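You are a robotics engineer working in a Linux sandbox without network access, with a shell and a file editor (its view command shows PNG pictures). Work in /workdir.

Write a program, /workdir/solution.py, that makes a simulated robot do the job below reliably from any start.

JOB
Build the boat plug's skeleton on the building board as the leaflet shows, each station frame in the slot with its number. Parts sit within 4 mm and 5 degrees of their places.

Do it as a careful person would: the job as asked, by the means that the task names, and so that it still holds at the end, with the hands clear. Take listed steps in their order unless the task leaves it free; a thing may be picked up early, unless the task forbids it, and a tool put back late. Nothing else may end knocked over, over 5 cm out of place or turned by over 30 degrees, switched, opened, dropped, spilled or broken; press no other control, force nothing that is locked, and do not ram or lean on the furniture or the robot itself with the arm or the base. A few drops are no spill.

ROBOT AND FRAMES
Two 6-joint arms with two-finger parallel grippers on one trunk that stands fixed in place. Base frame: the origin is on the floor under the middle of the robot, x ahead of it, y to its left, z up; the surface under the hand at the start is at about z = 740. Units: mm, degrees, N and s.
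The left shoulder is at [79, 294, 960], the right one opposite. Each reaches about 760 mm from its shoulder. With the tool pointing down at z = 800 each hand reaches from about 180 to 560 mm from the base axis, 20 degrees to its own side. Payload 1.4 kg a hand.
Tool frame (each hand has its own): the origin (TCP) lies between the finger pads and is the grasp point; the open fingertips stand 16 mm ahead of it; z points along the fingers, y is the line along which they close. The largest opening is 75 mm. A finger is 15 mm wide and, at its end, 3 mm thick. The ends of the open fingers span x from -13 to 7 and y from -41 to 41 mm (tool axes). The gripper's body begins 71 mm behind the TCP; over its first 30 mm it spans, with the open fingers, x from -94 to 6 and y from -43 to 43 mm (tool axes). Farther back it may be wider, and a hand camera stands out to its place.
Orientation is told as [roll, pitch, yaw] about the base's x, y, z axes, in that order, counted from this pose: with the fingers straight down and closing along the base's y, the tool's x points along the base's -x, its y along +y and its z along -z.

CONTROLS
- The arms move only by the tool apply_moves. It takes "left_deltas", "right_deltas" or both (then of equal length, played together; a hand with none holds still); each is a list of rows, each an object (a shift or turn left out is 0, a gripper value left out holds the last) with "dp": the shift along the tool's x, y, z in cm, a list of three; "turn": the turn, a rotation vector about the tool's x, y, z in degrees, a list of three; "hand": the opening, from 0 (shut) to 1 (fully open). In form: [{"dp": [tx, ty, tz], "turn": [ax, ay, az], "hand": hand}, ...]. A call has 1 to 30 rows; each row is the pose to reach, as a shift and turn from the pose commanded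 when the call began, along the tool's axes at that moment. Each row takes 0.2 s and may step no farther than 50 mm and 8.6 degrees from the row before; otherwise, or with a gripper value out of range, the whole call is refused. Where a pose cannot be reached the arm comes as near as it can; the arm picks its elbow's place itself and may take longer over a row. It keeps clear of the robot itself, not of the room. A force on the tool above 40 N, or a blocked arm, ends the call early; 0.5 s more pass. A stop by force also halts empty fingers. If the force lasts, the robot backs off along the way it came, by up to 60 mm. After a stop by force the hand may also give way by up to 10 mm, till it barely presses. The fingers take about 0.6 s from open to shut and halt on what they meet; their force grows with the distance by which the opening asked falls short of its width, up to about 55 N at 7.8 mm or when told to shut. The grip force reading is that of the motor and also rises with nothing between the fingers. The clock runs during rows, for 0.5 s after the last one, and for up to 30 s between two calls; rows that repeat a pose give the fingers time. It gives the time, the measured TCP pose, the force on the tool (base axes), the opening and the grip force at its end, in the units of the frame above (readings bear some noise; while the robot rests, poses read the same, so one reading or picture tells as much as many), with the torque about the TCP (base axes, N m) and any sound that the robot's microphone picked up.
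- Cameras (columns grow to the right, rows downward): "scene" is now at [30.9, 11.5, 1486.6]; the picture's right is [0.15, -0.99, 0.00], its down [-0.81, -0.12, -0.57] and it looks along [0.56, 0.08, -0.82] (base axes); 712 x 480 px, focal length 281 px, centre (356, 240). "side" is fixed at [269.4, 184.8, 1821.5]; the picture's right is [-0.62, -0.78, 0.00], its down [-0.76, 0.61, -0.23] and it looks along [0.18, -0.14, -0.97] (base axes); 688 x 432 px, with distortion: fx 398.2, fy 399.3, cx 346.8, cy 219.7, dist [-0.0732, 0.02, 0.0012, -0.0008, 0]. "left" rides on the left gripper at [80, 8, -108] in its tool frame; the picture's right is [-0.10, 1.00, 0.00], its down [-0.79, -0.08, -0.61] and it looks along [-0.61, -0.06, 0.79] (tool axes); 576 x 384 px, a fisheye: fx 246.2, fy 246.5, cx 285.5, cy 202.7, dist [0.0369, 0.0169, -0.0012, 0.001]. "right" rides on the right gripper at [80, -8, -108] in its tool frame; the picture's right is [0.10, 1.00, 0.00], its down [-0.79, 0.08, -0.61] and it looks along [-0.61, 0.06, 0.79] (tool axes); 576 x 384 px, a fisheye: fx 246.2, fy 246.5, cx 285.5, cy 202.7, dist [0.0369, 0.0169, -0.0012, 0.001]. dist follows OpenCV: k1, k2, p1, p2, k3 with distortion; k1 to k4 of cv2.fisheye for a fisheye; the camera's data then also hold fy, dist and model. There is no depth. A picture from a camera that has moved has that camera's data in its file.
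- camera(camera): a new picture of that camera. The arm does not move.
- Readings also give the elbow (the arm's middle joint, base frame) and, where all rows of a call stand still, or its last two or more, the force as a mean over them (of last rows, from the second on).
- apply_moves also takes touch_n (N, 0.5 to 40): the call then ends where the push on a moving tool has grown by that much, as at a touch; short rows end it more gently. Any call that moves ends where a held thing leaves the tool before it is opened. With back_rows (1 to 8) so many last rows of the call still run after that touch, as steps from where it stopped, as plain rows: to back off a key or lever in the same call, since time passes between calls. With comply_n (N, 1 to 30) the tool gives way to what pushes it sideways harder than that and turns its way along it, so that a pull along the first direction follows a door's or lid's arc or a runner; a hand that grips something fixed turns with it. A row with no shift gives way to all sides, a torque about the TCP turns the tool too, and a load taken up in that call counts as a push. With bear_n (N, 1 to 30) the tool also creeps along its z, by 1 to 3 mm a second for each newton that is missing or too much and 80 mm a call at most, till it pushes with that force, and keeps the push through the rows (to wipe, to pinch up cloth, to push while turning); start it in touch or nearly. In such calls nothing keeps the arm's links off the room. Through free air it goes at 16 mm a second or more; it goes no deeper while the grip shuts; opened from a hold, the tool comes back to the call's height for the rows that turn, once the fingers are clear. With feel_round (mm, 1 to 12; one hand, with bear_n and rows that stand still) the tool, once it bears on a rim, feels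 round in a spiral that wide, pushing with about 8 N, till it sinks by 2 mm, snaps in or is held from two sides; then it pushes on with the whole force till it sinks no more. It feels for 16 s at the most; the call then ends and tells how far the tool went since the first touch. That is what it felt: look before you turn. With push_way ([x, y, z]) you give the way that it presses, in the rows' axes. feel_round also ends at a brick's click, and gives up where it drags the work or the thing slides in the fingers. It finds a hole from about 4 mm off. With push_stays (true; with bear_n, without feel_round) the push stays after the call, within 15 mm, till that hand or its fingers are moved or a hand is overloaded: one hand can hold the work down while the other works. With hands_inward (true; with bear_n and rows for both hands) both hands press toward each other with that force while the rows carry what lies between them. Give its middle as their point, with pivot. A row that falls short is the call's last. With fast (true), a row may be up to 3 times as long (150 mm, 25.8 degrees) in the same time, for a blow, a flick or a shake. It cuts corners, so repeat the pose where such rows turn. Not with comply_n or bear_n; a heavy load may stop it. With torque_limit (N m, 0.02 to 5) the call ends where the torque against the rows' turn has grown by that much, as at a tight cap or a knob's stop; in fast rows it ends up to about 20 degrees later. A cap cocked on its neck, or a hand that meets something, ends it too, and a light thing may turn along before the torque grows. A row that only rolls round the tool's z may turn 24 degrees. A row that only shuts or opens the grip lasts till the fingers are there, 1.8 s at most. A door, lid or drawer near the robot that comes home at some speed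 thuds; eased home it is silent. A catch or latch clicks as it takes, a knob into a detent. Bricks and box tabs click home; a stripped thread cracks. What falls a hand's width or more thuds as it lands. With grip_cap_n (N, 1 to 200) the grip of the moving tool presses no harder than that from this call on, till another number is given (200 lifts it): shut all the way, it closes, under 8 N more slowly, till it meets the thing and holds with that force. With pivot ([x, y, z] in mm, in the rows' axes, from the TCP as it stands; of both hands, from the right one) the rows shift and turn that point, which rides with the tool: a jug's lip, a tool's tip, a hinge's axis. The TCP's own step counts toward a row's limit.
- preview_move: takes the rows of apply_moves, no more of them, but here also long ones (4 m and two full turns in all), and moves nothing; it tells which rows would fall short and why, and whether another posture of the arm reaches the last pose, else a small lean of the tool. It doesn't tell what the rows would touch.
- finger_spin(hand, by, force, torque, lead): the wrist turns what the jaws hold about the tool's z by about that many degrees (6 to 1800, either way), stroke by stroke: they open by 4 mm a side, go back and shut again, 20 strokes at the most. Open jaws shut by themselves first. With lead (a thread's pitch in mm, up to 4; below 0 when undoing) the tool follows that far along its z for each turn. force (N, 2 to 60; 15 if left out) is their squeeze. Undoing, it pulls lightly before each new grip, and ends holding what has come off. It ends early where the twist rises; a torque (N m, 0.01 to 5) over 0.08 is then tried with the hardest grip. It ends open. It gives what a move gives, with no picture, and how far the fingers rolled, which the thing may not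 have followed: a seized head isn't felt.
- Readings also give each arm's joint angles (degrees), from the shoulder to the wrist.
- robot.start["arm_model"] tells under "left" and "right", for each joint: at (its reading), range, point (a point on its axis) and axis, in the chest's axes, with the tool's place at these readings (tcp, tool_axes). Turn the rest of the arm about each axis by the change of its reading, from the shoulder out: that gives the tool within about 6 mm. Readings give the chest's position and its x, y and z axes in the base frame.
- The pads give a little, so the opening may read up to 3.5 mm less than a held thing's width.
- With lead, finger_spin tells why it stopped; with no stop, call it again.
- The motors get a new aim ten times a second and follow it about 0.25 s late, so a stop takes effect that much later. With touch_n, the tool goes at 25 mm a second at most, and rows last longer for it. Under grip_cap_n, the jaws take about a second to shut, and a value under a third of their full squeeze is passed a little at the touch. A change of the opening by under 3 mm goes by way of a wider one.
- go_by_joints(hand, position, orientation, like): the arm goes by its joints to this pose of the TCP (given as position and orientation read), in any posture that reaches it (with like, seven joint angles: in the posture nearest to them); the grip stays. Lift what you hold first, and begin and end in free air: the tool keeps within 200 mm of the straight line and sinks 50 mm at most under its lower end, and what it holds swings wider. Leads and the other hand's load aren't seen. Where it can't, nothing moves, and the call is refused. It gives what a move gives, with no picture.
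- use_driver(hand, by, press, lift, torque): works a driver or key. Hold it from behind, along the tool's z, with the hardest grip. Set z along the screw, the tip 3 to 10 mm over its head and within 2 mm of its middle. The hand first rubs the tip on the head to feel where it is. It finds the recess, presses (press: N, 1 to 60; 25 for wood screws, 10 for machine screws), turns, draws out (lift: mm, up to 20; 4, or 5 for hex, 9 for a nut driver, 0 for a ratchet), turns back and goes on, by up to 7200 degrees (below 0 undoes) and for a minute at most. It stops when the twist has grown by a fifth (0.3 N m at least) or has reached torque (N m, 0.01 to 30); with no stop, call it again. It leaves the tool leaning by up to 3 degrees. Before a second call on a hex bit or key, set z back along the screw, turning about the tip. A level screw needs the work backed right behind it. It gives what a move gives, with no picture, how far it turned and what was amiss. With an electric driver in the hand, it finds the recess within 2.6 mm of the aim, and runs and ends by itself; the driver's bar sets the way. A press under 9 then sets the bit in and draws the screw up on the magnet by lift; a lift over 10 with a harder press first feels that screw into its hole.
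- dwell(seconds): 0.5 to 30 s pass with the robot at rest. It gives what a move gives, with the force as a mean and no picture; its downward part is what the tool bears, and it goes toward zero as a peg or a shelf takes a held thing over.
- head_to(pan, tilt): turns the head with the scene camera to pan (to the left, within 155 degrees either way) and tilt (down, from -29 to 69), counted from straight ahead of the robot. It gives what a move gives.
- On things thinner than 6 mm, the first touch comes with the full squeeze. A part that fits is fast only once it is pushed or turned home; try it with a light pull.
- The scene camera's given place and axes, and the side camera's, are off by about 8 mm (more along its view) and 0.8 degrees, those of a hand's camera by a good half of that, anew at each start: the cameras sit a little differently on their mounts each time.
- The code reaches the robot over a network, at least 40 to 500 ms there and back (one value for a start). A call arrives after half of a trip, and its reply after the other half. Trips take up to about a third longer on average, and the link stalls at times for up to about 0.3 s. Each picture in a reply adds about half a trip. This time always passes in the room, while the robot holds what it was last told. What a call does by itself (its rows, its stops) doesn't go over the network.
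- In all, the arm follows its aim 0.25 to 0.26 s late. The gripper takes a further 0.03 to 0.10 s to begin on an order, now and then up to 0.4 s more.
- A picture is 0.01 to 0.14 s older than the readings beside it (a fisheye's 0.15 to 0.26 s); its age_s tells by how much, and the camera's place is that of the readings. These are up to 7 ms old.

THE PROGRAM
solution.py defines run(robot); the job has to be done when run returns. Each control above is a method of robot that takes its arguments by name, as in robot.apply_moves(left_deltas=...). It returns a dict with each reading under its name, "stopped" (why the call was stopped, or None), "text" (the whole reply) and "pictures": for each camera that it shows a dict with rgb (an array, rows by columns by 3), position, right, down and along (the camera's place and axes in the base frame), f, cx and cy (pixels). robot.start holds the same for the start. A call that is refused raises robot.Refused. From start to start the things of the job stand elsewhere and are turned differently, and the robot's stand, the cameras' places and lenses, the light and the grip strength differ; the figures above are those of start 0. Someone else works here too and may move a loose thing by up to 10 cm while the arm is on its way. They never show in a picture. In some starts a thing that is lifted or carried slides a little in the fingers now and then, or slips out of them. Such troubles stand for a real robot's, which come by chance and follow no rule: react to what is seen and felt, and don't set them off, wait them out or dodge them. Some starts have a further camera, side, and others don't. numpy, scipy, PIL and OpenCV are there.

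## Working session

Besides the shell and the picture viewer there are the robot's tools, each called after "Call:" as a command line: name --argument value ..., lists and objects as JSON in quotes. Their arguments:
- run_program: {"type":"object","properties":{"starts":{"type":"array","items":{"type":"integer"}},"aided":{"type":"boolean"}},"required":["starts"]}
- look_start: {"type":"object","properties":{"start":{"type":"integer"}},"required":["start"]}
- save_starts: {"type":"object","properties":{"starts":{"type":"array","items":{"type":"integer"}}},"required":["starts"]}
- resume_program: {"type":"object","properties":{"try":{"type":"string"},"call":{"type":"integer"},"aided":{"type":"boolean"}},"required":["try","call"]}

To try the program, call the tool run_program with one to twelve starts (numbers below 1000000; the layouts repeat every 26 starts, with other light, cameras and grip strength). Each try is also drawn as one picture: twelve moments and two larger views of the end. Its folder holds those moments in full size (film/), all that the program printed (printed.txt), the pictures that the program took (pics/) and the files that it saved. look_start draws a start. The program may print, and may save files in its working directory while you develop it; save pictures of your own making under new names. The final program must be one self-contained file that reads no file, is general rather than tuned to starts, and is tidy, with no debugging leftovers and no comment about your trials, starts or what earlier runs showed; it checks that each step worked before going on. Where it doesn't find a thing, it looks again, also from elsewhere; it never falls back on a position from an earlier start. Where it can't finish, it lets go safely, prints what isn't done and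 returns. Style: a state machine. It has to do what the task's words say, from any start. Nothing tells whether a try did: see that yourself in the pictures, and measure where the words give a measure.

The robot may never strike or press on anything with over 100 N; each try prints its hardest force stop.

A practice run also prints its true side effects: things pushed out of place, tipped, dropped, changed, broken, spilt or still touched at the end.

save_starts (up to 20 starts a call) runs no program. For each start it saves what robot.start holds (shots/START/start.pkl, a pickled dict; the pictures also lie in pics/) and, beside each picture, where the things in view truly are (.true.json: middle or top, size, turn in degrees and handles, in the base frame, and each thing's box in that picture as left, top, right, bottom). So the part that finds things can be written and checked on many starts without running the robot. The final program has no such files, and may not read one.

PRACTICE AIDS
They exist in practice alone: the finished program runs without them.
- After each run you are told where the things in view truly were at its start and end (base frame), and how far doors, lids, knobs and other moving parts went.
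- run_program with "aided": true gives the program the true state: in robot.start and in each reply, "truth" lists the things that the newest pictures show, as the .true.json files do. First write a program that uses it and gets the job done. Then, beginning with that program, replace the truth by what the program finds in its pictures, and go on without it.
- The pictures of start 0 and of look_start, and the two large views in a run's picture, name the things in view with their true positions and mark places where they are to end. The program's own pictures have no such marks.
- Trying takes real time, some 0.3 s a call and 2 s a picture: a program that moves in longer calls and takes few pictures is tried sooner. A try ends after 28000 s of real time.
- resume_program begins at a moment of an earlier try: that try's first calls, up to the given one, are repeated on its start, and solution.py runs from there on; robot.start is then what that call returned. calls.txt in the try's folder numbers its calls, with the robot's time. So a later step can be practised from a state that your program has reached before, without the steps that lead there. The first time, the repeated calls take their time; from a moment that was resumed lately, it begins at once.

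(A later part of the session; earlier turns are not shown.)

Call:
run_program --starts '[28,32,34,37,38,39,40,41,42,43,44,45]' --aided true

```text
start 28: the program ran to its end; ended at 1582 s after 651 calls; force stops 0; side effects: none; picture: runs/030_start28/film.png
truly, at the start (base frame, mm): first station frame middle [490.0, -345.0, 782.0], turned -90.0 degrees; second station frame middle [490.0, 295.0, 786.0], turned -90.0 degrees; third station frame middle [490.0, -395.0, 789.0], turned -90.0 degrees; fourth station frame middle [490.0, 395.0, 789.0], turned -90.0 degrees; fifth station frame middle [490.0, -295.0, 788.0], turned -90.0 degrees; sixth station frame middle [490.0, 345.0, 784.0], turned -90.0 degrees; stern block middle [305.0, 279.0, 773.0], turned 151.0 degrees; bow block middle [301.0, -269.0, 773.0], turned -177.0 degrees; curved stringer middle [319.0, 0.0, 747.0], turned -90.0 degrees; curved stringer middle [254.0, 15.0, 747.0], turned -89.0 degrees; keel fin middle [334.0, -384.0, 767.0], turned -62.0 degrees; rudder middle [382.0, 421.0, 761.0], turned -120.0 degrees; keel batten middle [385.0, 7.0, 760.0], turned 91.0 degrees
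truly, at the end (base frame, mm): first station frame middle [490.0, 135.0, 791.0], turned -90.0 degrees; second station frame middle [490.0, 81.0, 795.0], turned -90.0 degrees; third station frame middle [490.0, 27.0, 798.0], turned -90.0 degrees; fourth station frame middle [490.0, -27.0, 798.0], turned -90.0 degrees; fifth station frame middle [490.0, -81.0, 797.0], turned -90.0 degrees; sixth station frame middle [490.0, -135.0, 793.0], turned -90.0 degrees; stern block middle [490.0, 183.0, 791.0], turned -90.0 degrees; bow block middle [490.0, -193.0, 791.0], turned -90.0 degrees; curved stringer middle [447.0, 0.0, 806.0], turned 93.0 degrees; curved stringer middle [532.0, -1.0, 806.0], turned -93.0 degrees; keel fin middle [489.0, -4.0, 866.0], turned -90.0 degrees; rudder middle [490.0, 145.0, 846.0], turned -90.0 degrees; keel batten middle [489.0, 1.0, 831.0], turned -90.0 degrees
[45] DROPS [np.str_('rudder'), np.str_('frame 2'), np.str_('frame 3')]
[119] Setback: DROPPED frame 2 left the tool.
[169] Setback: DROPPED frame 3 left the tool.
[273] Setback: the frame 4 has slid in the fingers.
[498] Setback: DROPPED rudder left the tool.
[597] Setback: the fin has slid in the fingers.
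[651] The skeleton is built.
[651] calls 651 pics 181 real 2051

start 32: the program ran to its end; ended at 1397 s after 683 calls; force stops 0; side effects: none; picture: runs/030_start32/film.png
truly, at the start (base frame, mm): first station frame middle [490.0, -295.0, 782.0], turned -90.0 degrees; second station frame middle [490.0, 345.0, 786.0], turned -90.0 degrees; third station frame middle [490.0, -345.0, 789.0], turned -90.0 degrees; fourth station frame middle [490.0, 445.0, 789.0], turned -90.0 degrees; fifth station frame middle [490.0, -245.0, 788.0], turned -90.0 degrees; sixth station frame middle [490.0, 395.0, 784.0], turned -90.0 degrees; stern block middle [325.0, 505.0, 773.0], turned 150.0 degrees; bow block middle [313.0, -174.0, 773.0], turned -85.0 degrees; curved stringer middle [319.0, 50.0, 747.0], turned -90.0 degrees; curved stringer middle [256.0, 98.0, 747.0], turned -90.0 degrees; keel fin middle [342.0, -305.0, 767.0], turned -66.0 degrees; rudder middle [263.0, 368.0, 761.0], turned -8.0 degrees; keel batten middle [371.0, 98.0, 760.0], turned 95.0 degrees
truly, at the end (base frame, mm): first station frame middle [490.0, 185.0, 791.0], turned -90.0 degrees; second station frame middle [490.0, 131.0, 795.0], turned -89.0 degrees; third station frame middle [490.0, 77.0, 798.0], turned -90.0 degrees; fourth station frame middle [490.0, 23.0, 798.0], turned -90.0 degrees; fifth station frame middle [490.0, -31.0, 797.0], turned -90.0 degrees; sixth station frame middle [490.0, -85.0, 793.0], turned -90.0 degrees; stern block middle [490.0, 234.0, 791.0], turned -90.0 degrees; bow block middle [490.0, -142.0, 791.0], turned -90.0 degrees; curved stringer middle [533.0, 50.0, 806.0], turned -93.0 degrees; curved stringer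 middle [447.0, 49.0, 806.0], turned 93.0 degrees; keel fin middle [490.0, 46.0, 866.0], turned -90.0 degrees; rudder middle [490.0, 194.0, 846.0], turned -90.0 degrees; keel batten middle [490.0, 50.0, 831.0], turned -90.0 degrees
[44] DROPS [np.str_('rudder'), np.str_('stringer'), np.str_('frame 6')]
[262] Setback: DROPPED frame 6 left the tool.
[344] Setback: DROPPED stringer left the tool.
[505] Setback: DROPPED rudder left the tool.
[520] Setback: the rudder is not where it was.
[535] Setback: the rudder has slid in the fingers.
[553] Setback: the rudder has slid in the fingers.
[562] Setback: the rudder could not be stood upright.
[683] The skeleton is built.
[683] calls 683 pics 196 real 1934

start 34: the program ran to its end; ended at 1193 s after 577 calls; force stops 0; side effects: none; picture: runs/030_start34/film.png
truly, at the start (base frame, mm): first station frame middle [490.0, -345.0, 782.0], turned -90.0 degrees; second station frame middle [490.0, 295.0, 786.0], turned -90.0 degrees; third station frame middle [490.0, -395.0, 789.0], turned -90.0 degrees; fourth station frame middle [490.0, 395.0, 789.0], turned -90.0 degrees; fifth station frame middle [490.0, -295.0, 788.0], turned -90.0 degrees; sixth station frame middle [490.0, 345.0, 784.0], turned -90.0 degrees; stern block middle [337.0, 224.0, 773.0], turned -77.0 degrees; bow block middle [321.0, -243.0, 773.0], turned -108.0 degrees; curved stringer middle [319.0, 0.0, 747.0], turned -90.0 degrees; curved stringer middle [259.0, -16.0, 747.0], turned -90.0 degrees; keel fin middle [339.0, -360.0, 767.0], turned -86.0 degrees; rudder middle [294.0, 388.0, 761.0], turned 39.0 degrees; keel batten middle [368.0, 4.0, 760.0], turned -87.0 degrees
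truly, at the end (base frame, mm): first station frame middle [490.0, 135.0, 791.0], turned -90.0 degrees; second station frame middle [490.0, 81.0, 795.0], turned -90.0 degrees; third station frame middle [490.0, 27.0, 798.0], turned -90.0 degrees; fourth station frame middle [490.0, -27.0, 798.0], turned -90.0 degrees; fifth station frame middle [490.0, -81.0, 797.0], turned -90.0 degrees; sixth station frame middle [490.0, -135.0, 793.0], turned -90.0 degrees; stern block middle [490.0, 183.0, 791.0], turned -90.0 degrees; bow block middle [490.0, -193.0, 791.0], turned -90.0 degrees; curved stringer middle [532.0, 0.0, 806.0], turned -93.0 degrees; curved stringer middle [447.0, 1.0, 806.0], turned 93.0 degrees; keel fin middle [490.0, -5.0, 866.0], turned -90.0 degrees; rudder middle [490.0, 143.0, 846.0], turned -90.0 degrees; keel batten middle [490.0, 0.0, 831.0], turned -90.0 degrees
[47] DROPS [np.str_('frame 6'), np.str_('stringer'), np.str_('fin')]
[228] Setback: DROPPED frame 6 left the tool.
[312] Setback: DROPPED stringer left the tool.
[367] Setback: the stringer has slid in the fingers.
[514] Setback: DROPPED fin left the tool.
[523] Setback: the fin could not be stood upright.
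[577] The skeleton is built.
[577] calls 577 pics 172 real 1721

start 37: the program ran to its end; ended at 1260 s after 622 calls; force stops 0; side effects: none; picture: runs/030_start37/film.png
truly, at the start (base frame, mm): first station frame middle [490.0, -395.0, 782.0], turned -90.0 degrees; second station frame middle [490.0, 245.0, 786.0], turned -90.0 degrees; third station frame middle [490.0, -445.0, 789.0], turned -90.0 degrees; fourth station frame middle [490.0, 345.0, 789.0], turned -90.0 degrees; fifth station frame middle [490.0, -345.0, 788.0], turned -90.0 degrees; sixth station frame middle [490.0, 295.0, 784.0], turned -90.0 degrees; stern block middle [303.0, 314.0, 773.0], turned 38.0 degrees; bow block middle [293.0, -326.0, 773.0], turned -98.0 degrees; curved stringer middle [319.0, -50.0, 747.0], turned -90.0 degrees; curved stringer middle [272.0, -36.0, 747.0], turned -90.0 degrees; keel fin middle [364.0, -331.0, 767.0], turned -82.0 degrees; rudder middle [368.0, 197.0, 761.0], turned 107.0 degrees; keel batten middle [378.0, -7.0, 760.0], turned 86.0 degrees
truly, at the end (base frame, mm): first station frame middle [490.0, 85.0, 791.0], turned -90.0 degrees; second station frame middle [490.0, 31.0, 795.0], turned -90.0 degrees; third station frame middle [490.0, -23.0, 798.0], turned -90.0 degrees; fourth station frame middle [490.0, -77.0, 798.0], turned -90.0 degrees; fifth station frame middle [490.0, -131.0, 797.0], turned -90.0 degrees; sixth station frame middle [490.0, -185.0, 793.0], turned -90.0 degrees; stern block middle [490.0, 133.0, 791.0], turned -90.0 degrees; bow block middle [490.0, -243.0, 791.0], turned -90.0 degrees; curved stringer middle [448.0, -50.0, 806.0], turned 93.0 degrees; curved stringer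 middle [533.0, -51.0, 806.0], turned -93.0 degrees; keel fin middle [490.0, -54.0, 866.0], turned -90.0 degrees; rudder middle [490.0, 95.0, 846.0], turned -90.0 degrees; keel batten middle [490.0, -49.0, 831.0], turned -90.0 degrees
[45] DROPS [np.str_('frame 5'), np.str_('frame 1'), np.str_('rudder')]
[103] Setback: DROPPED frame 1 left the tool.
[268] Setback: DROPPED frame 5 left the tool.
[502] Setback: DROPPED rudder left the tool.
[622] The skeleton is built.
[622] calls 622 pics 192 real 1765

start 38: the program ran to its end; ended at 1202 s after 578 calls; force stops 0; side effects: none; picture: runs/030_start38/film.png
truly, at the start (base frame, mm): first station frame middle [540.0, -395.0, 782.0], turned -90.0 degrees; second station frame middle [540.0, 245.0, 786.0], turned -90.0 degrees; third station frame middle [540.0, -445.0, 789.0], turned -90.0 degrees; fourth station frame middle [540.0, 345.0, 789.0], turned -90.0 degrees; fifth station frame middle [540.0, -345.0, 788.0], turned -90.0 degrees; sixth station frame middle [540.0, 295.0, 784.0], turned -90.0 degrees; stern block middle [397.0, 316.0, 773.0], turned -19.0 degrees; bow block middle [390.0, -530.0, 773.0], turned -68.0 degrees; curved stringer middle [369.0, -50.0, 747.0], turned -90.0 degrees; curved stringer middle [307.0, -66.0, 747.0], turned -91.0 degrees; keel fin middle [346.0, -403.0, 767.0], turned -99.0 degrees; rudder middle [421.0, 188.0, 761.0], turned -6.0 degrees; keel batten middle [434.0, -32.0, 760.0], turned -93.0 degrees
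truly, at the end (base frame, mm): first station frame middle [540.0, 85.0, 791.0], turned -90.0 degrees; second station frame middle [540.0, 31.0, 795.0], turned -90.0 degrees; third station frame middle [540.0, -23.0, 798.0], turned -90.0 degrees; fourth station frame middle [540.0, -77.0, 798.0], turned -90.0 degrees; fifth station frame middle [540.0, -131.0, 797.0], turned -90.0 degrees; sixth station frame middle [540.0, -185.0, 793.0], turned -90.0 degrees; stern block middle [540.0, 133.0, 791.0], turned -90.0 degrees; bow block middle [540.0, -243.0, 791.0], turned -90.0 degrees; curved stringer middle [582.0, -49.0, 806.0], turned -93.0 degrees; curved stringer middle [498.0, -52.0, 806.0], turned 93.0 degrees; keel fin middle [540.0, -56.0, 866.0], turned -90.0 degrees; rudder middle [540.0, 92.0, 846.0], turned -89.0 degrees; keel batten middle [540.0, -51.0, 831.0], turned -90.0 degrees
[44] DROPS [np.str_('bow block'), np.str_('frame 2'), np.str_('fin')]
[47] Setback: DROPPED bow block left the tool.
[207] Setback: DROPPED frame 2 left the tool.
[535] Setback: DROPPED fin left the tool.
[578] The skeleton is built.
[578] calls 578 pics 171 real 1756

start 39: the program ran to its end; ended at 1340 s after 628 calls; force stops 0; side effects: none; picture: runs/030_start39/film.png
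truly, at the start (base frame, mm): first station frame middle [490.0, -345.0, 782.0], turned -90.0 degrees; second station frame middle [490.0, 295.0, 786.0], turned -90.0 degrees; third station frame middle [490.0, -395.0, 789.0], turned -90.0 degrees; fourth station frame middle [490.0, 395.0, 789.0], turned -90.0 degrees; fifth station frame middle [490.0, -295.0, 788.0], turned -90.0 degrees; sixth station frame middle [490.0, 345.0, 784.0], turned -90.0 degrees; stern block middle [364.0, 384.0, 773.0], turned 163.0 degrees; bow block middle [272.0, -311.0, 773.0], turned 59.0 degrees; curved stringer middle [319.0, 0.0, 747.0], turned -90.0 degrees; curved stringer middle [253.0, 33.0, 747.0], turned -92.0 degrees; keel fin middle [366.0, -370.0, 767.0], turned -87.0 degrees; rudder middle [269.0, 398.0, 761.0], turned 170.0 degrees; keel batten middle [371.0, -67.0, 760.0], turned -91.0 degrees
truly, at the end (base frame, mm): first station frame middle [490.0, 135.0, 791.0], turned -90.0 degrees; second station frame middle [490.0, 81.0, 795.0], turned -90.0 degrees; third station frame middle [490.0, 28.0, 798.0], turned -90.0 degrees; fourth station frame middle [490.0, -27.0, 798.0], turned -90.0 degrees; fifth station frame middle [490.0, -81.0, 797.0], turned -90.0 degrees; sixth station frame middle [490.0, -135.0, 793.0], turned -90.0 degrees; stern block middle [490.0, 183.0, 791.0], turned -90.0 degrees; bow block middle [490.0, -193.0, 791.0], turned -90.0 degrees; curved stringer middle [532.0, 0.0, 806.0], turned -93.0 degrees; curved stringer middle [447.0, 0.0, 806.0], turned 93.0 degrees; keel fin middle [491.0, -6.0, 866.0], turned -90.0 degrees; rudder middle [491.0, 143.0, 846.0], turned -90.0 degrees; keel batten middle [490.0, -1.0, 831.0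], turned -90.0 degrees
[45] DROPS [np.str_('frame 1'), np.str_('frame 3'), np.str_('frame 5')]
[110] Setback: DROPPED frame 1 left the tool.
[236] Setback: DROPPED frame 3 left the tool.
[340] Setback: DROPPED frame 5 left the tool.
[576] Setback: the right arm cannot go straight there.
[628] The skeleton is built.
[628] calls 628 pics 186 real 1809

start 40: the program ran to its end; ended at 1873 s after 837 calls; force stops 0; side effects: none; picture: runs/030_start40/film.png
truly, at the start (base frame, mm): first station frame middle [540.0, -445.0, 782.0], turned -90.0 degrees; second station frame middle [540.0, 195.0, 786.0], turned -90.0 degrees; third station frame middle [540.0, -495.0, 789.0], turned -90.0 degrees; fourth station frame middle [540.0, 295.0, 789.0], turned -90.0 degrees; fifth station frame middle [540.0, -395.0, 788.0], turned -90.0 degrees; sixth station frame middle [540.0, 245.0, 784.0], turned -90.0 degrees; stern block middle [386.0, 300.0, 773.0], turned -76.0 degrees; bow block middle [323.0, -446.0, 773.0], turned -69.0 degrees; curved stringer middle [386.0, -89.0, 747.0], turned -88.0 degrees; curved stringer middle [305.0, -69.0, 747.0], turned -93.0 degrees; keel fin middle [356.0, -346.0, 767.0], turned -117.0 degrees; rudder middle [412.0, 230.0, 761.0], turned -122.0 degrees; keel batten middle [440.0, -74.0, 760.0], turned -91.0 degrees
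truly, at the end (base frame, mm): first station frame middle [540.0, 35.0, 791.0], turned -90.0 degrees; second station frame middle [540.0, -19.0, 795.0], turned -90.0 degrees; third station frame middle [540.0, -73.0, 798.0], turned -90.0 degrees; fourth station frame middle [540.0, -127.0, 798.0], turned -90.0 degrees; fifth station frame middle [540.0, -181.0, 797.0], turned -90.0 degrees; sixth station frame middle [540.0, -235.0, 793.0], turned -90.0 degrees; stern block middle [540.0, 83.0, 792.0], turned -90.0 degrees; bow block middle [540.0, -293.0, 791.0], turned -90.0 degrees; curved stringer middle [498.0, -100.0, 806.0], turned 93.0 degrees; curved stringer middle [582.0, -99.0, 806.0], turned -93.0 degrees; keel fin middle [329.0, -333.0, 746.0], turned -118.0 degrees; rudder middle [539.0, 45.0, 846.0], turned -90.0 degrees; keel batten middle [540.0, -98.0, 831.0], turned -90.0 degrees
[45] DROPS [np.str_('rudder'), np.str_('frame 3'), np.str_('frame 1')]
[89] Setback: DROPPED frame 1 left the tool.
[216] Setback: DROPPED frame 3 left the tool.
[239] Setback: the right arm fell short.
[240] Setback: the right arm fell short.
[535] Setback: the fingers missed the keel batten.
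[552] Setback: the keel batten is not where it was.
[569] Setback: the keel batten is not where it was.
[685] Setback: DROPPED rudder left the tool.
[773] Setback: the rudder is not where it was.
[832] Setback: the fin is not where it was.
[837] Not in place: fin.
[837] calls 837 pics 250 real 2483

start 41: the program ran to its end; ended at 1087 s after 540 calls; force stops 0; side effects: none; picture: runs/030_start41/film.png
truly, at the start (base frame, mm): first station frame middle [540.0, -395.0, 782.0], turned -90.0 degrees; second station frame middle [540.0, 245.0, 786.0], turned -90.0 degrees; third station frame middle [540.0, -445.0, 789.0], turned -90.0 degrees; fourth station frame middle [540.0, 345.0, 789.0], turned -90.0 degrees; fifth station frame middle [540.0, -345.0, 788.0], turned -90.0 degrees; sixth station frame middle [540.0, 295.0, 784.0], turned -90.0 degrees; stern block middle [381.0, 212.0, 773.0], turned 74.0 degrees; bow block middle [347.0, -308.0, 773.0], turned 139.0 degrees; curved stringer middle [369.0, -50.0, 747.0], turned -90.0 degrees; curved stringer middle [313.0, -60.0, 747.0], turned -93.0 degrees; keel fin middle [372.0, -435.0, 767.0], turned -79.0 degrees; rudder middle [369.0, 366.0, 761.0], turned 145.0 degrees; keel batten middle [418.0, -64.0, 760.0], turned -88.0 degrees
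truly, at the end (base frame, mm): first station frame middle [540.0, 85.0, 791.0], turned -90.0 degrees; second station frame middle [540.0, 31.0, 795.0], turned -90.0 degrees; third station frame middle [540.0, -23.0, 798.0], turned -90.0 degrees; fourth station frame middle [540.0, -77.0, 798.0], turned -90.0 degrees; fifth station frame middle [540.0, -131.0, 797.0], turned -90.0 degrees; sixth station frame middle [540.0, -184.0, 793.0], turned -90.0 degrees; stern block middle [540.0, 133.0, 791.0], turned -90.0 degrees; bow block middle [540.0, -243.0, 791.0], turned -90.0 degrees; curved stringer middle [498.0, -51.0, 806.0], turned 93.0 degrees; curved stringer middle [583.0, -51.0, 806.0], turned -93.0 degrees; keel fin middle [541.0, -54.0, 866.0], turned -90.0 degrees; rudder middle [541.0, 95.0, 846.0], turned -90.0 degrees; keel batten middle [541.0, -49.0, 831.0], turned -90.0 degrees
[46] DROPS [np.str_('frame 3'), np.str_('bow block'), np.str_('stern block')]
[49] Setback: DROPPED bow block left the tool.
[51] Setback: stopped in row 4 (right hand): the held thing left the tool.
[137] Setback: DROPPED stern block left the tool.
[238] Setback: DROPPED frame 3 left the tool.
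[540] The skeleton is built.
[540] calls 540 pics 155 real 1554

start 42: the program ran to its end; ended at 1419 s after 687 calls; force stops 0; side effects: none; picture: runs/030_start42/film.png
truly, at the start (base frame, mm): first station frame middle [490.0, -345.0, 782.0], turned -90.0 degrees; second station frame middle [490.0, 295.0, 786.0], turned -90.0 degrees; third station frame middle [490.0, -395.0, 789.0], turned -90.0 degrees; fourth station frame middle [490.0, 395.0, 789.0], turned -90.0 degrees; fifth station frame middle [490.0, -295.0, 788.0], turned -90.0 degrees; sixth station frame middle [490.0, 345.0, 784.0], turned -90.0 degrees; stern block middle [452.0, 490.0, 773.0], turned 69.0 degrees; bow block middle [265.0, -215.0, 773.0], turned -177.0 degrees; curved stringer middle [332.0, -28.0, 747.0], turned -91.0 degrees; curved stringer middle [270.0, 51.0, 747.0], turned 91.0 degrees; keel fin middle [348.0, -388.0, 767.0], turned -121.0 degrees; rudder middle [547.0, 486.0, 761.0], turned -45.0 degrees; keel batten middle [376.0, 33.0, 760.0], turned -90.0 degrees; leaflet middle [719.0, 105.0, 873.0], turned -84.0 degrees
truly, at the end (base frame, mm): first station frame middle [490.0, 135.0, 791.0], turned -90.0 degrees; second station frame middle [490.0, 81.0, 795.0], turned -90.0 degrees; third station frame middle [490.0, 27.0, 798.0], turned -90.0 degrees; fourth station frame middle [490.0, -27.0, 798.0], turned -90.0 degrees; fifth station frame middle [490.0, -81.0, 797.0], turned -90.0 degrees; sixth station frame middle [490.0, -135.0, 793.0], turned -90.0 degrees; stern block middle [490.0, 183.0, 792.0], turned -90.0 degrees; bow block middle [490.0, -193.0, 791.0], turned -90.0 degrees; curved stringer middle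 [533.0, 1.0, 806.0], turned -93.0 degrees; curved stringer middle [448.0, 1.0, 806.0], turned 93.0 degrees; keel fin middle [491.0, -4.0, 866.0], turned -90.0 degrees; rudder middle [491.0, 145.0, 846.0], turned -90.0 degrees; keel batten middle [491.0, 2.0, 831.0], turned -90.0 degrees
[45] DROPS [np.str_('frame 2'), np.str_('frame 4'), np.str_('keel batten')]
[148] Setback: DROPPED frame 2 left the tool.
[255] Setback: DROPPED frame 4 left the tool.
[367] Setback: the stringer has slid in the fingers.
[458] Setback: DROPPED keel batten left the tool.
[687] The skeleton is built.
[687] calls 687 pics 211 real 2063

start 43: the program ran to its end; ended at 1491 s after 647 calls; force stops 0; side effects: none; picture: runs/030_start43/film.png
truly, at the start (base frame, mm): first station frame middle [490.0, -345.0, 782.0], turned -90.0 degrees; second station frame middle [490.0, 295.0, 786.0], turned -90.0 degrees; third station frame middle [490.0, -395.0, 789.0], turned -90.0 degrees; fourth station frame middle [490.0, 395.0, 789.0], turned -90.0 degrees; fifth station frame middle [490.0, -295.0, 788.0], turned -90.0 degrees; sixth station frame middle [490.0, 345.0, 784.0], turned -90.0 degrees; stern block middle [298.0, 286.0, 773.0], turned 12.0 degrees; bow block middle [277.0, -407.0, 773.0], turned -166.0 degrees; curved stringer middle [319.0, 0.0, 747.0], turned -90.0 degrees; curved stringer middle [266.0, 6.0, 747.0], turned -92.0 degrees; keel fin middle [299.0, -311.0, 767.0], turned -100.0 degrees; rudder middle [431.0, 428.0, 761.0], turned 13.0 degrees; keel batten middle [376.0, 48.0, 760.0], turned -93.0 degrees
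truly, at the end (base frame, mm): first station frame middle [490.0, 135.0, 791.0], turned -90.0 degrees; second station frame middle [490.0, 81.0, 795.0], turned -90.0 degrees; third station frame middle [490.0, 27.0, 798.0], turned -90.0 degrees; fourth station frame middle [490.0, -27.0, 798.0], turned -90.0 degrees; fifth station frame middle [490.0, -81.0, 797.0], turned -90.0 degrees; sixth station frame middle [490.0, -135.0, 793.0], turned -90.0 degrees; stern block middle [490.0, 183.0, 791.0], turned -90.0 degrees; bow block middle [490.0, -193.0, 791.0], turned -90.0 degrees; curved stringer middle [319.0, 0.0, 747.0], turned -90.0 degrees; curved stringer middle [320.0, -2.0, 761.0], turned -91.0 degrees; keel fin middle [299.0, -311.0, 767.0], turned -100.0 degrees; rudder middle [431.0, 428.0, 761.0], turned 13.0 degrees; keel batten middle [376.0, 48.0, 760.0], turned -93.0 degrees
[46] DROPS [np.str_('stringer'), np.str_('frame 6'), np.str_('bow block')]
[49] Setback: DROPPED bow block left the tool.
[198] Setback: stopped in row 1 (right hand): the held thing left the tool.
[337] Setback: DROPPED frame 6 left the tool.
[432] Setback: DROPPED stringer left the tool.
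[468] Setback: the stringer is not to be made out.
[503] Setback: the stringer is not to be made out.
[538] Setback: the stringer is not to be made out.
[573] Setback: the stringer is not to be made out.
[608] Setback: the stringer is not to be made out.
[643] Setback: the stringer is not to be made out.
[647] Not in place: stringer, stringer, keel batten, rudder, fin.
[647] calls 647 pics 214 real 1885

start 44: the program ran to its end; ended at 1480 s after 679 calls; force stops 0; side effects: none; picture: runs/030_start44/film.png
truly, at the start (base frame, mm): first station frame middle [540.0, -345.0, 782.0], turned -90.0 degrees; second station frame middle [540.0, 295.0, 786.0], turned -90.0 degrees; third station frame middle [540.0, -395.0, 789.0], turned -90.0 degrees; fourth station frame middle [540.0, 395.0, 789.0], turned -90.0 degrees; fifth station frame middle [540.0, -295.0, 788.0], turned -90.0 degrees; sixth station frame middle [540.0, 345.0, 784.0], turned -90.0 degrees; stern block middle [387.0, 257.0, 773.0], turned -117.0 degrees; bow block middle [320.0, -311.0, 773.0], turned -126.0 degrees; curved stringer middle [369.0, 0.0, 747.0], turned -90.0 degrees; curved stringer middle [306.0, 11.0, 747.0], turned -94.0 degrees; keel fin middle [423.0, -421.0, 767.0], turned -104.0 degrees; rudder middle [407.0, 338.0, 761.0], turned 36.0 degrees; keel batten middle [421.0, -64.0, 760.0], turned -93.0 degrees
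truly, at the end (base frame, mm): first station frame middle [540.0, 136.0, 791.0], turned -90.0 degrees; second station frame middle [540.0, 81.0, 795.0], turned -90.0 degrees; third station frame middle [540.0, 27.0, 798.0], turned -90.0 degrees; fourth station frame middle [540.0, -27.0, 798.0], turned -90.0 degrees; fifth station frame middle [540.0, -80.0, 797.0], turned -90.0 degrees; sixth station frame middle [540.0, -134.0, 793.0], turned -90.0 degrees; stern block middle [540.0, 183.0, 791.0], turned -90.0 degrees; bow block middle [540.0, -193.0, 791.0], turned -90.0 degrees; curved stringer middle [498.0, -1.0, 806.0], turned 93.0 degrees; curved stringer middle [583.0, -1.0, 806.0], turned -93.0 degrees; keel fin middle [541.0, -5.0, 866.0], turned -90.0 degrees; rudder middle [541.0, 142.0, 846.0], turned -91.0 degrees; keel batten middle [541.0, 0.0, 831.0], turned -90.0 degrees
[49] DROPS [np.str_('frame 6'), np.str_('frame 1'), np.str_('rudder')]
[93] Setback: DROPPED frame 1 left the tool.
[144] Setback: stopped in row 8 (right hand): the held thing left the tool.
[362] Setback: DROPPED frame 6 left the tool.
[550] Setback: DROPPED rudder left the tool.
[679] The skeleton is built.
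[679] calls 679 pics 199 real 1922

start 45: the program ran to its end; ended at 1170 s after 549 calls; force stops 0; side effects: none; picture: runs/030_start45/film.png
truly, at the start (base frame, mm): first station frame middle [490.0, -295.0, 782.0], turned -90.0 degrees; second station frame middle [490.0, 345.0, 786.0], turned -90.0 degrees; third station frame middle [490.0, -345.0, 789.0], turned -90.0 degrees; fourth station frame middle [490.0, 445.0, 789.0], turned -90.0 degrees; fifth station frame middle [490.0, -245.0, 788.0], turned -90.0 degrees; sixth station frame middle [490.0, 395.0, 784.0], turned -90.0 degrees; stern block middle [353.0, 541.0, 773.0], turned 71.0 degrees; bow block middle [320.0, -203.0, 773.0], turned 5.0 degrees; curved stringer middle [319.0, 50.0, 747.0], turned -90.0 degrees; curved stringer middle [260.0, 49.0, 747.0], turned -94.0 degrees; keel fin middle [364.0, -365.0, 767.0], turned -116.0 degrees; rudder middle [293.0, 388.0, 761.0], turned -18.0 degrees; keel batten middle [374.0, 90.0, 760.0], turned -94.0 degrees
truly, at the end (base frame, mm): first station frame middle [490.0, 185.0, 791.0], turned -90.0 degrees; second station frame middle [490.0, 131.0, 795.0], turned -89.0 degrees; third station frame middle [490.0, 77.0, 798.0], turned -90.0 degrees; fourth station frame middle [490.0, 24.0, 798.0], turned -90.0 degrees; fifth station frame middle [490.0, -30.0, 797.0], turned -90.0 degrees; sixth station frame middle [490.0, -85.0, 793.0], turned -90.0 degrees; stern block middle [490.0, 233.0, 791.0], turned -90.0 degrees; bow block middle [490.0, -143.0, 791.0], turned -90.0 degrees; curved stringer middle [448.0, 49.0, 806.0], turned 93.0 degrees; curved stringer middle [533.0, 51.0, 806.0], turned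 -93.0 degrees; keel fin middle [490.0, 46.0, 866.0], turned -90.0 degrees; rudder middle [490.0, 193.0, 846.0], turned -90.0 degrees; keel batten middle [490.0, 50.0, 831.0], turned -90.0 degrees
[45] DROPS [np.str_('frame 4'), np.str_('stern block'), np.str_('frame 2')]
[70] Setback: DROPPED stern block left the tool.
[159] Setback: DROPPED frame 2 left the tool.
[282] Setback: DROPPED frame 4 left the tool.
[549] The skeleton is built.
[549] calls 549 pics 163 real 1668
```

```bash
cd /workdir; ls; wc -l src/*; cat build.py; cat show.sh
```

```text
Pbatten.pkl
Pboard.pkl
Pbow.pkl
Pfin.pkl
Pfing.pkl
Pfing2.pkl
Pfing3.pkl
Pframes.pkl
Pframes2.pkl
Prudder.pkl
Pstern.pkl
Pstringer.pkl
base.py
build.py
calib13.pkl
cam.py
col.npy
col.py
col2.py
dev.py
e1.py
e30.py
e31.py
e32.py
e33.py
e34.py
e35.py
ed.py
explore.py
fin.py
h1.py
h10.py
h11.py
h12.py
h13.py
h14.py
h15.py
h16.py
h17.py
h18.py
h19.py
h2.py
h20.py
h21.py
h22.py
h3.py
h4.py
h5.py
h6.py
h7.py
h8.py
h9.py
kin.py
lib.py
lib2.py
mdl.py
mont.py
moves.py
old
pics
poses.pkl
pv.py
q3.py
rp.py
runs
shots
show.sh
solution.py
src
src_v017
src_v018
src_v019
src_v020
src_v024
src_v027
start0
summ.py
sv.py
tab.py
v
views.pkl
views.py
x11.py
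x12.py
x13.py
x3.py
x4.py
xd.py
xd1.py
    81 src/a_geom.py
    95 src/b_mesh.py
    91 src/c_parts.py
   287 src/d_see.py
   186 src/e_arm.py
   195 src/f_find.py
   397 src/g_plan.py
   303 src/h_move.py
   371 src/i_bench.py
   452 src/j_build.py
  2458 total
"""build.py final | dev [extra.py] [--resume RUN CALL STATE[:AS]]"""
import sys,glob,pickle,base64,zlib,re
a=sys.argv[1:]
s=''.join(open(f).read() for f in sorted(glob.glob('/workdir/src/*.py')))
if a[0]=='dev':
    res=None
    if '--resume' in a:
        i=a.index('--resume'); run,call,state=a[i+1:i+4]; a=a[:i]
        snaps=pickle.load(open(glob.glob(f'/workdir/runs/{run}*/log.pkl')[0],'rb'))[1]
        blob=[v for k,v in snaps.items() if k==(int(call),state.split(':')[0])][0]
        res=(int(call),state.split(':')[-1],base64.b64encode(zlib.compress(blob)).decode())
    s+=open('/workdir/dev.py').read()+f'\nRESUME={res!r}\n'
    for f in a[1:]: s+=open(f).read()
    s+='''
for _n in [n for n in "begin survey calibrate read_racks choose approach grasp carry watch align insert release set_down recover search inspect finish examine review hand_over put_back experiment".split() if hasattr(Builder,n)]: _state(_n)
'''
open('/workdir/solution.py','w').write(s)
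compile(s,'solution.py','exec'); print(len(s.splitlines()),'lines')
#!/bin/bash
# show.sh RUN [from-call]: condensed dev log
d=$(ls -d runs/${1}* | tail -1); echo $d
awk -v f=${2:-0} -v t=${3:-99999} '/^\[/{c=substr($1,2)+0} c>=f&&c<=t' $d/dev.txt | sed -E 's/ sd\[[^]]*\]//g; s/  +/ /g; s/ cpu=[0-9]+//; s/\[ /[/g'
```

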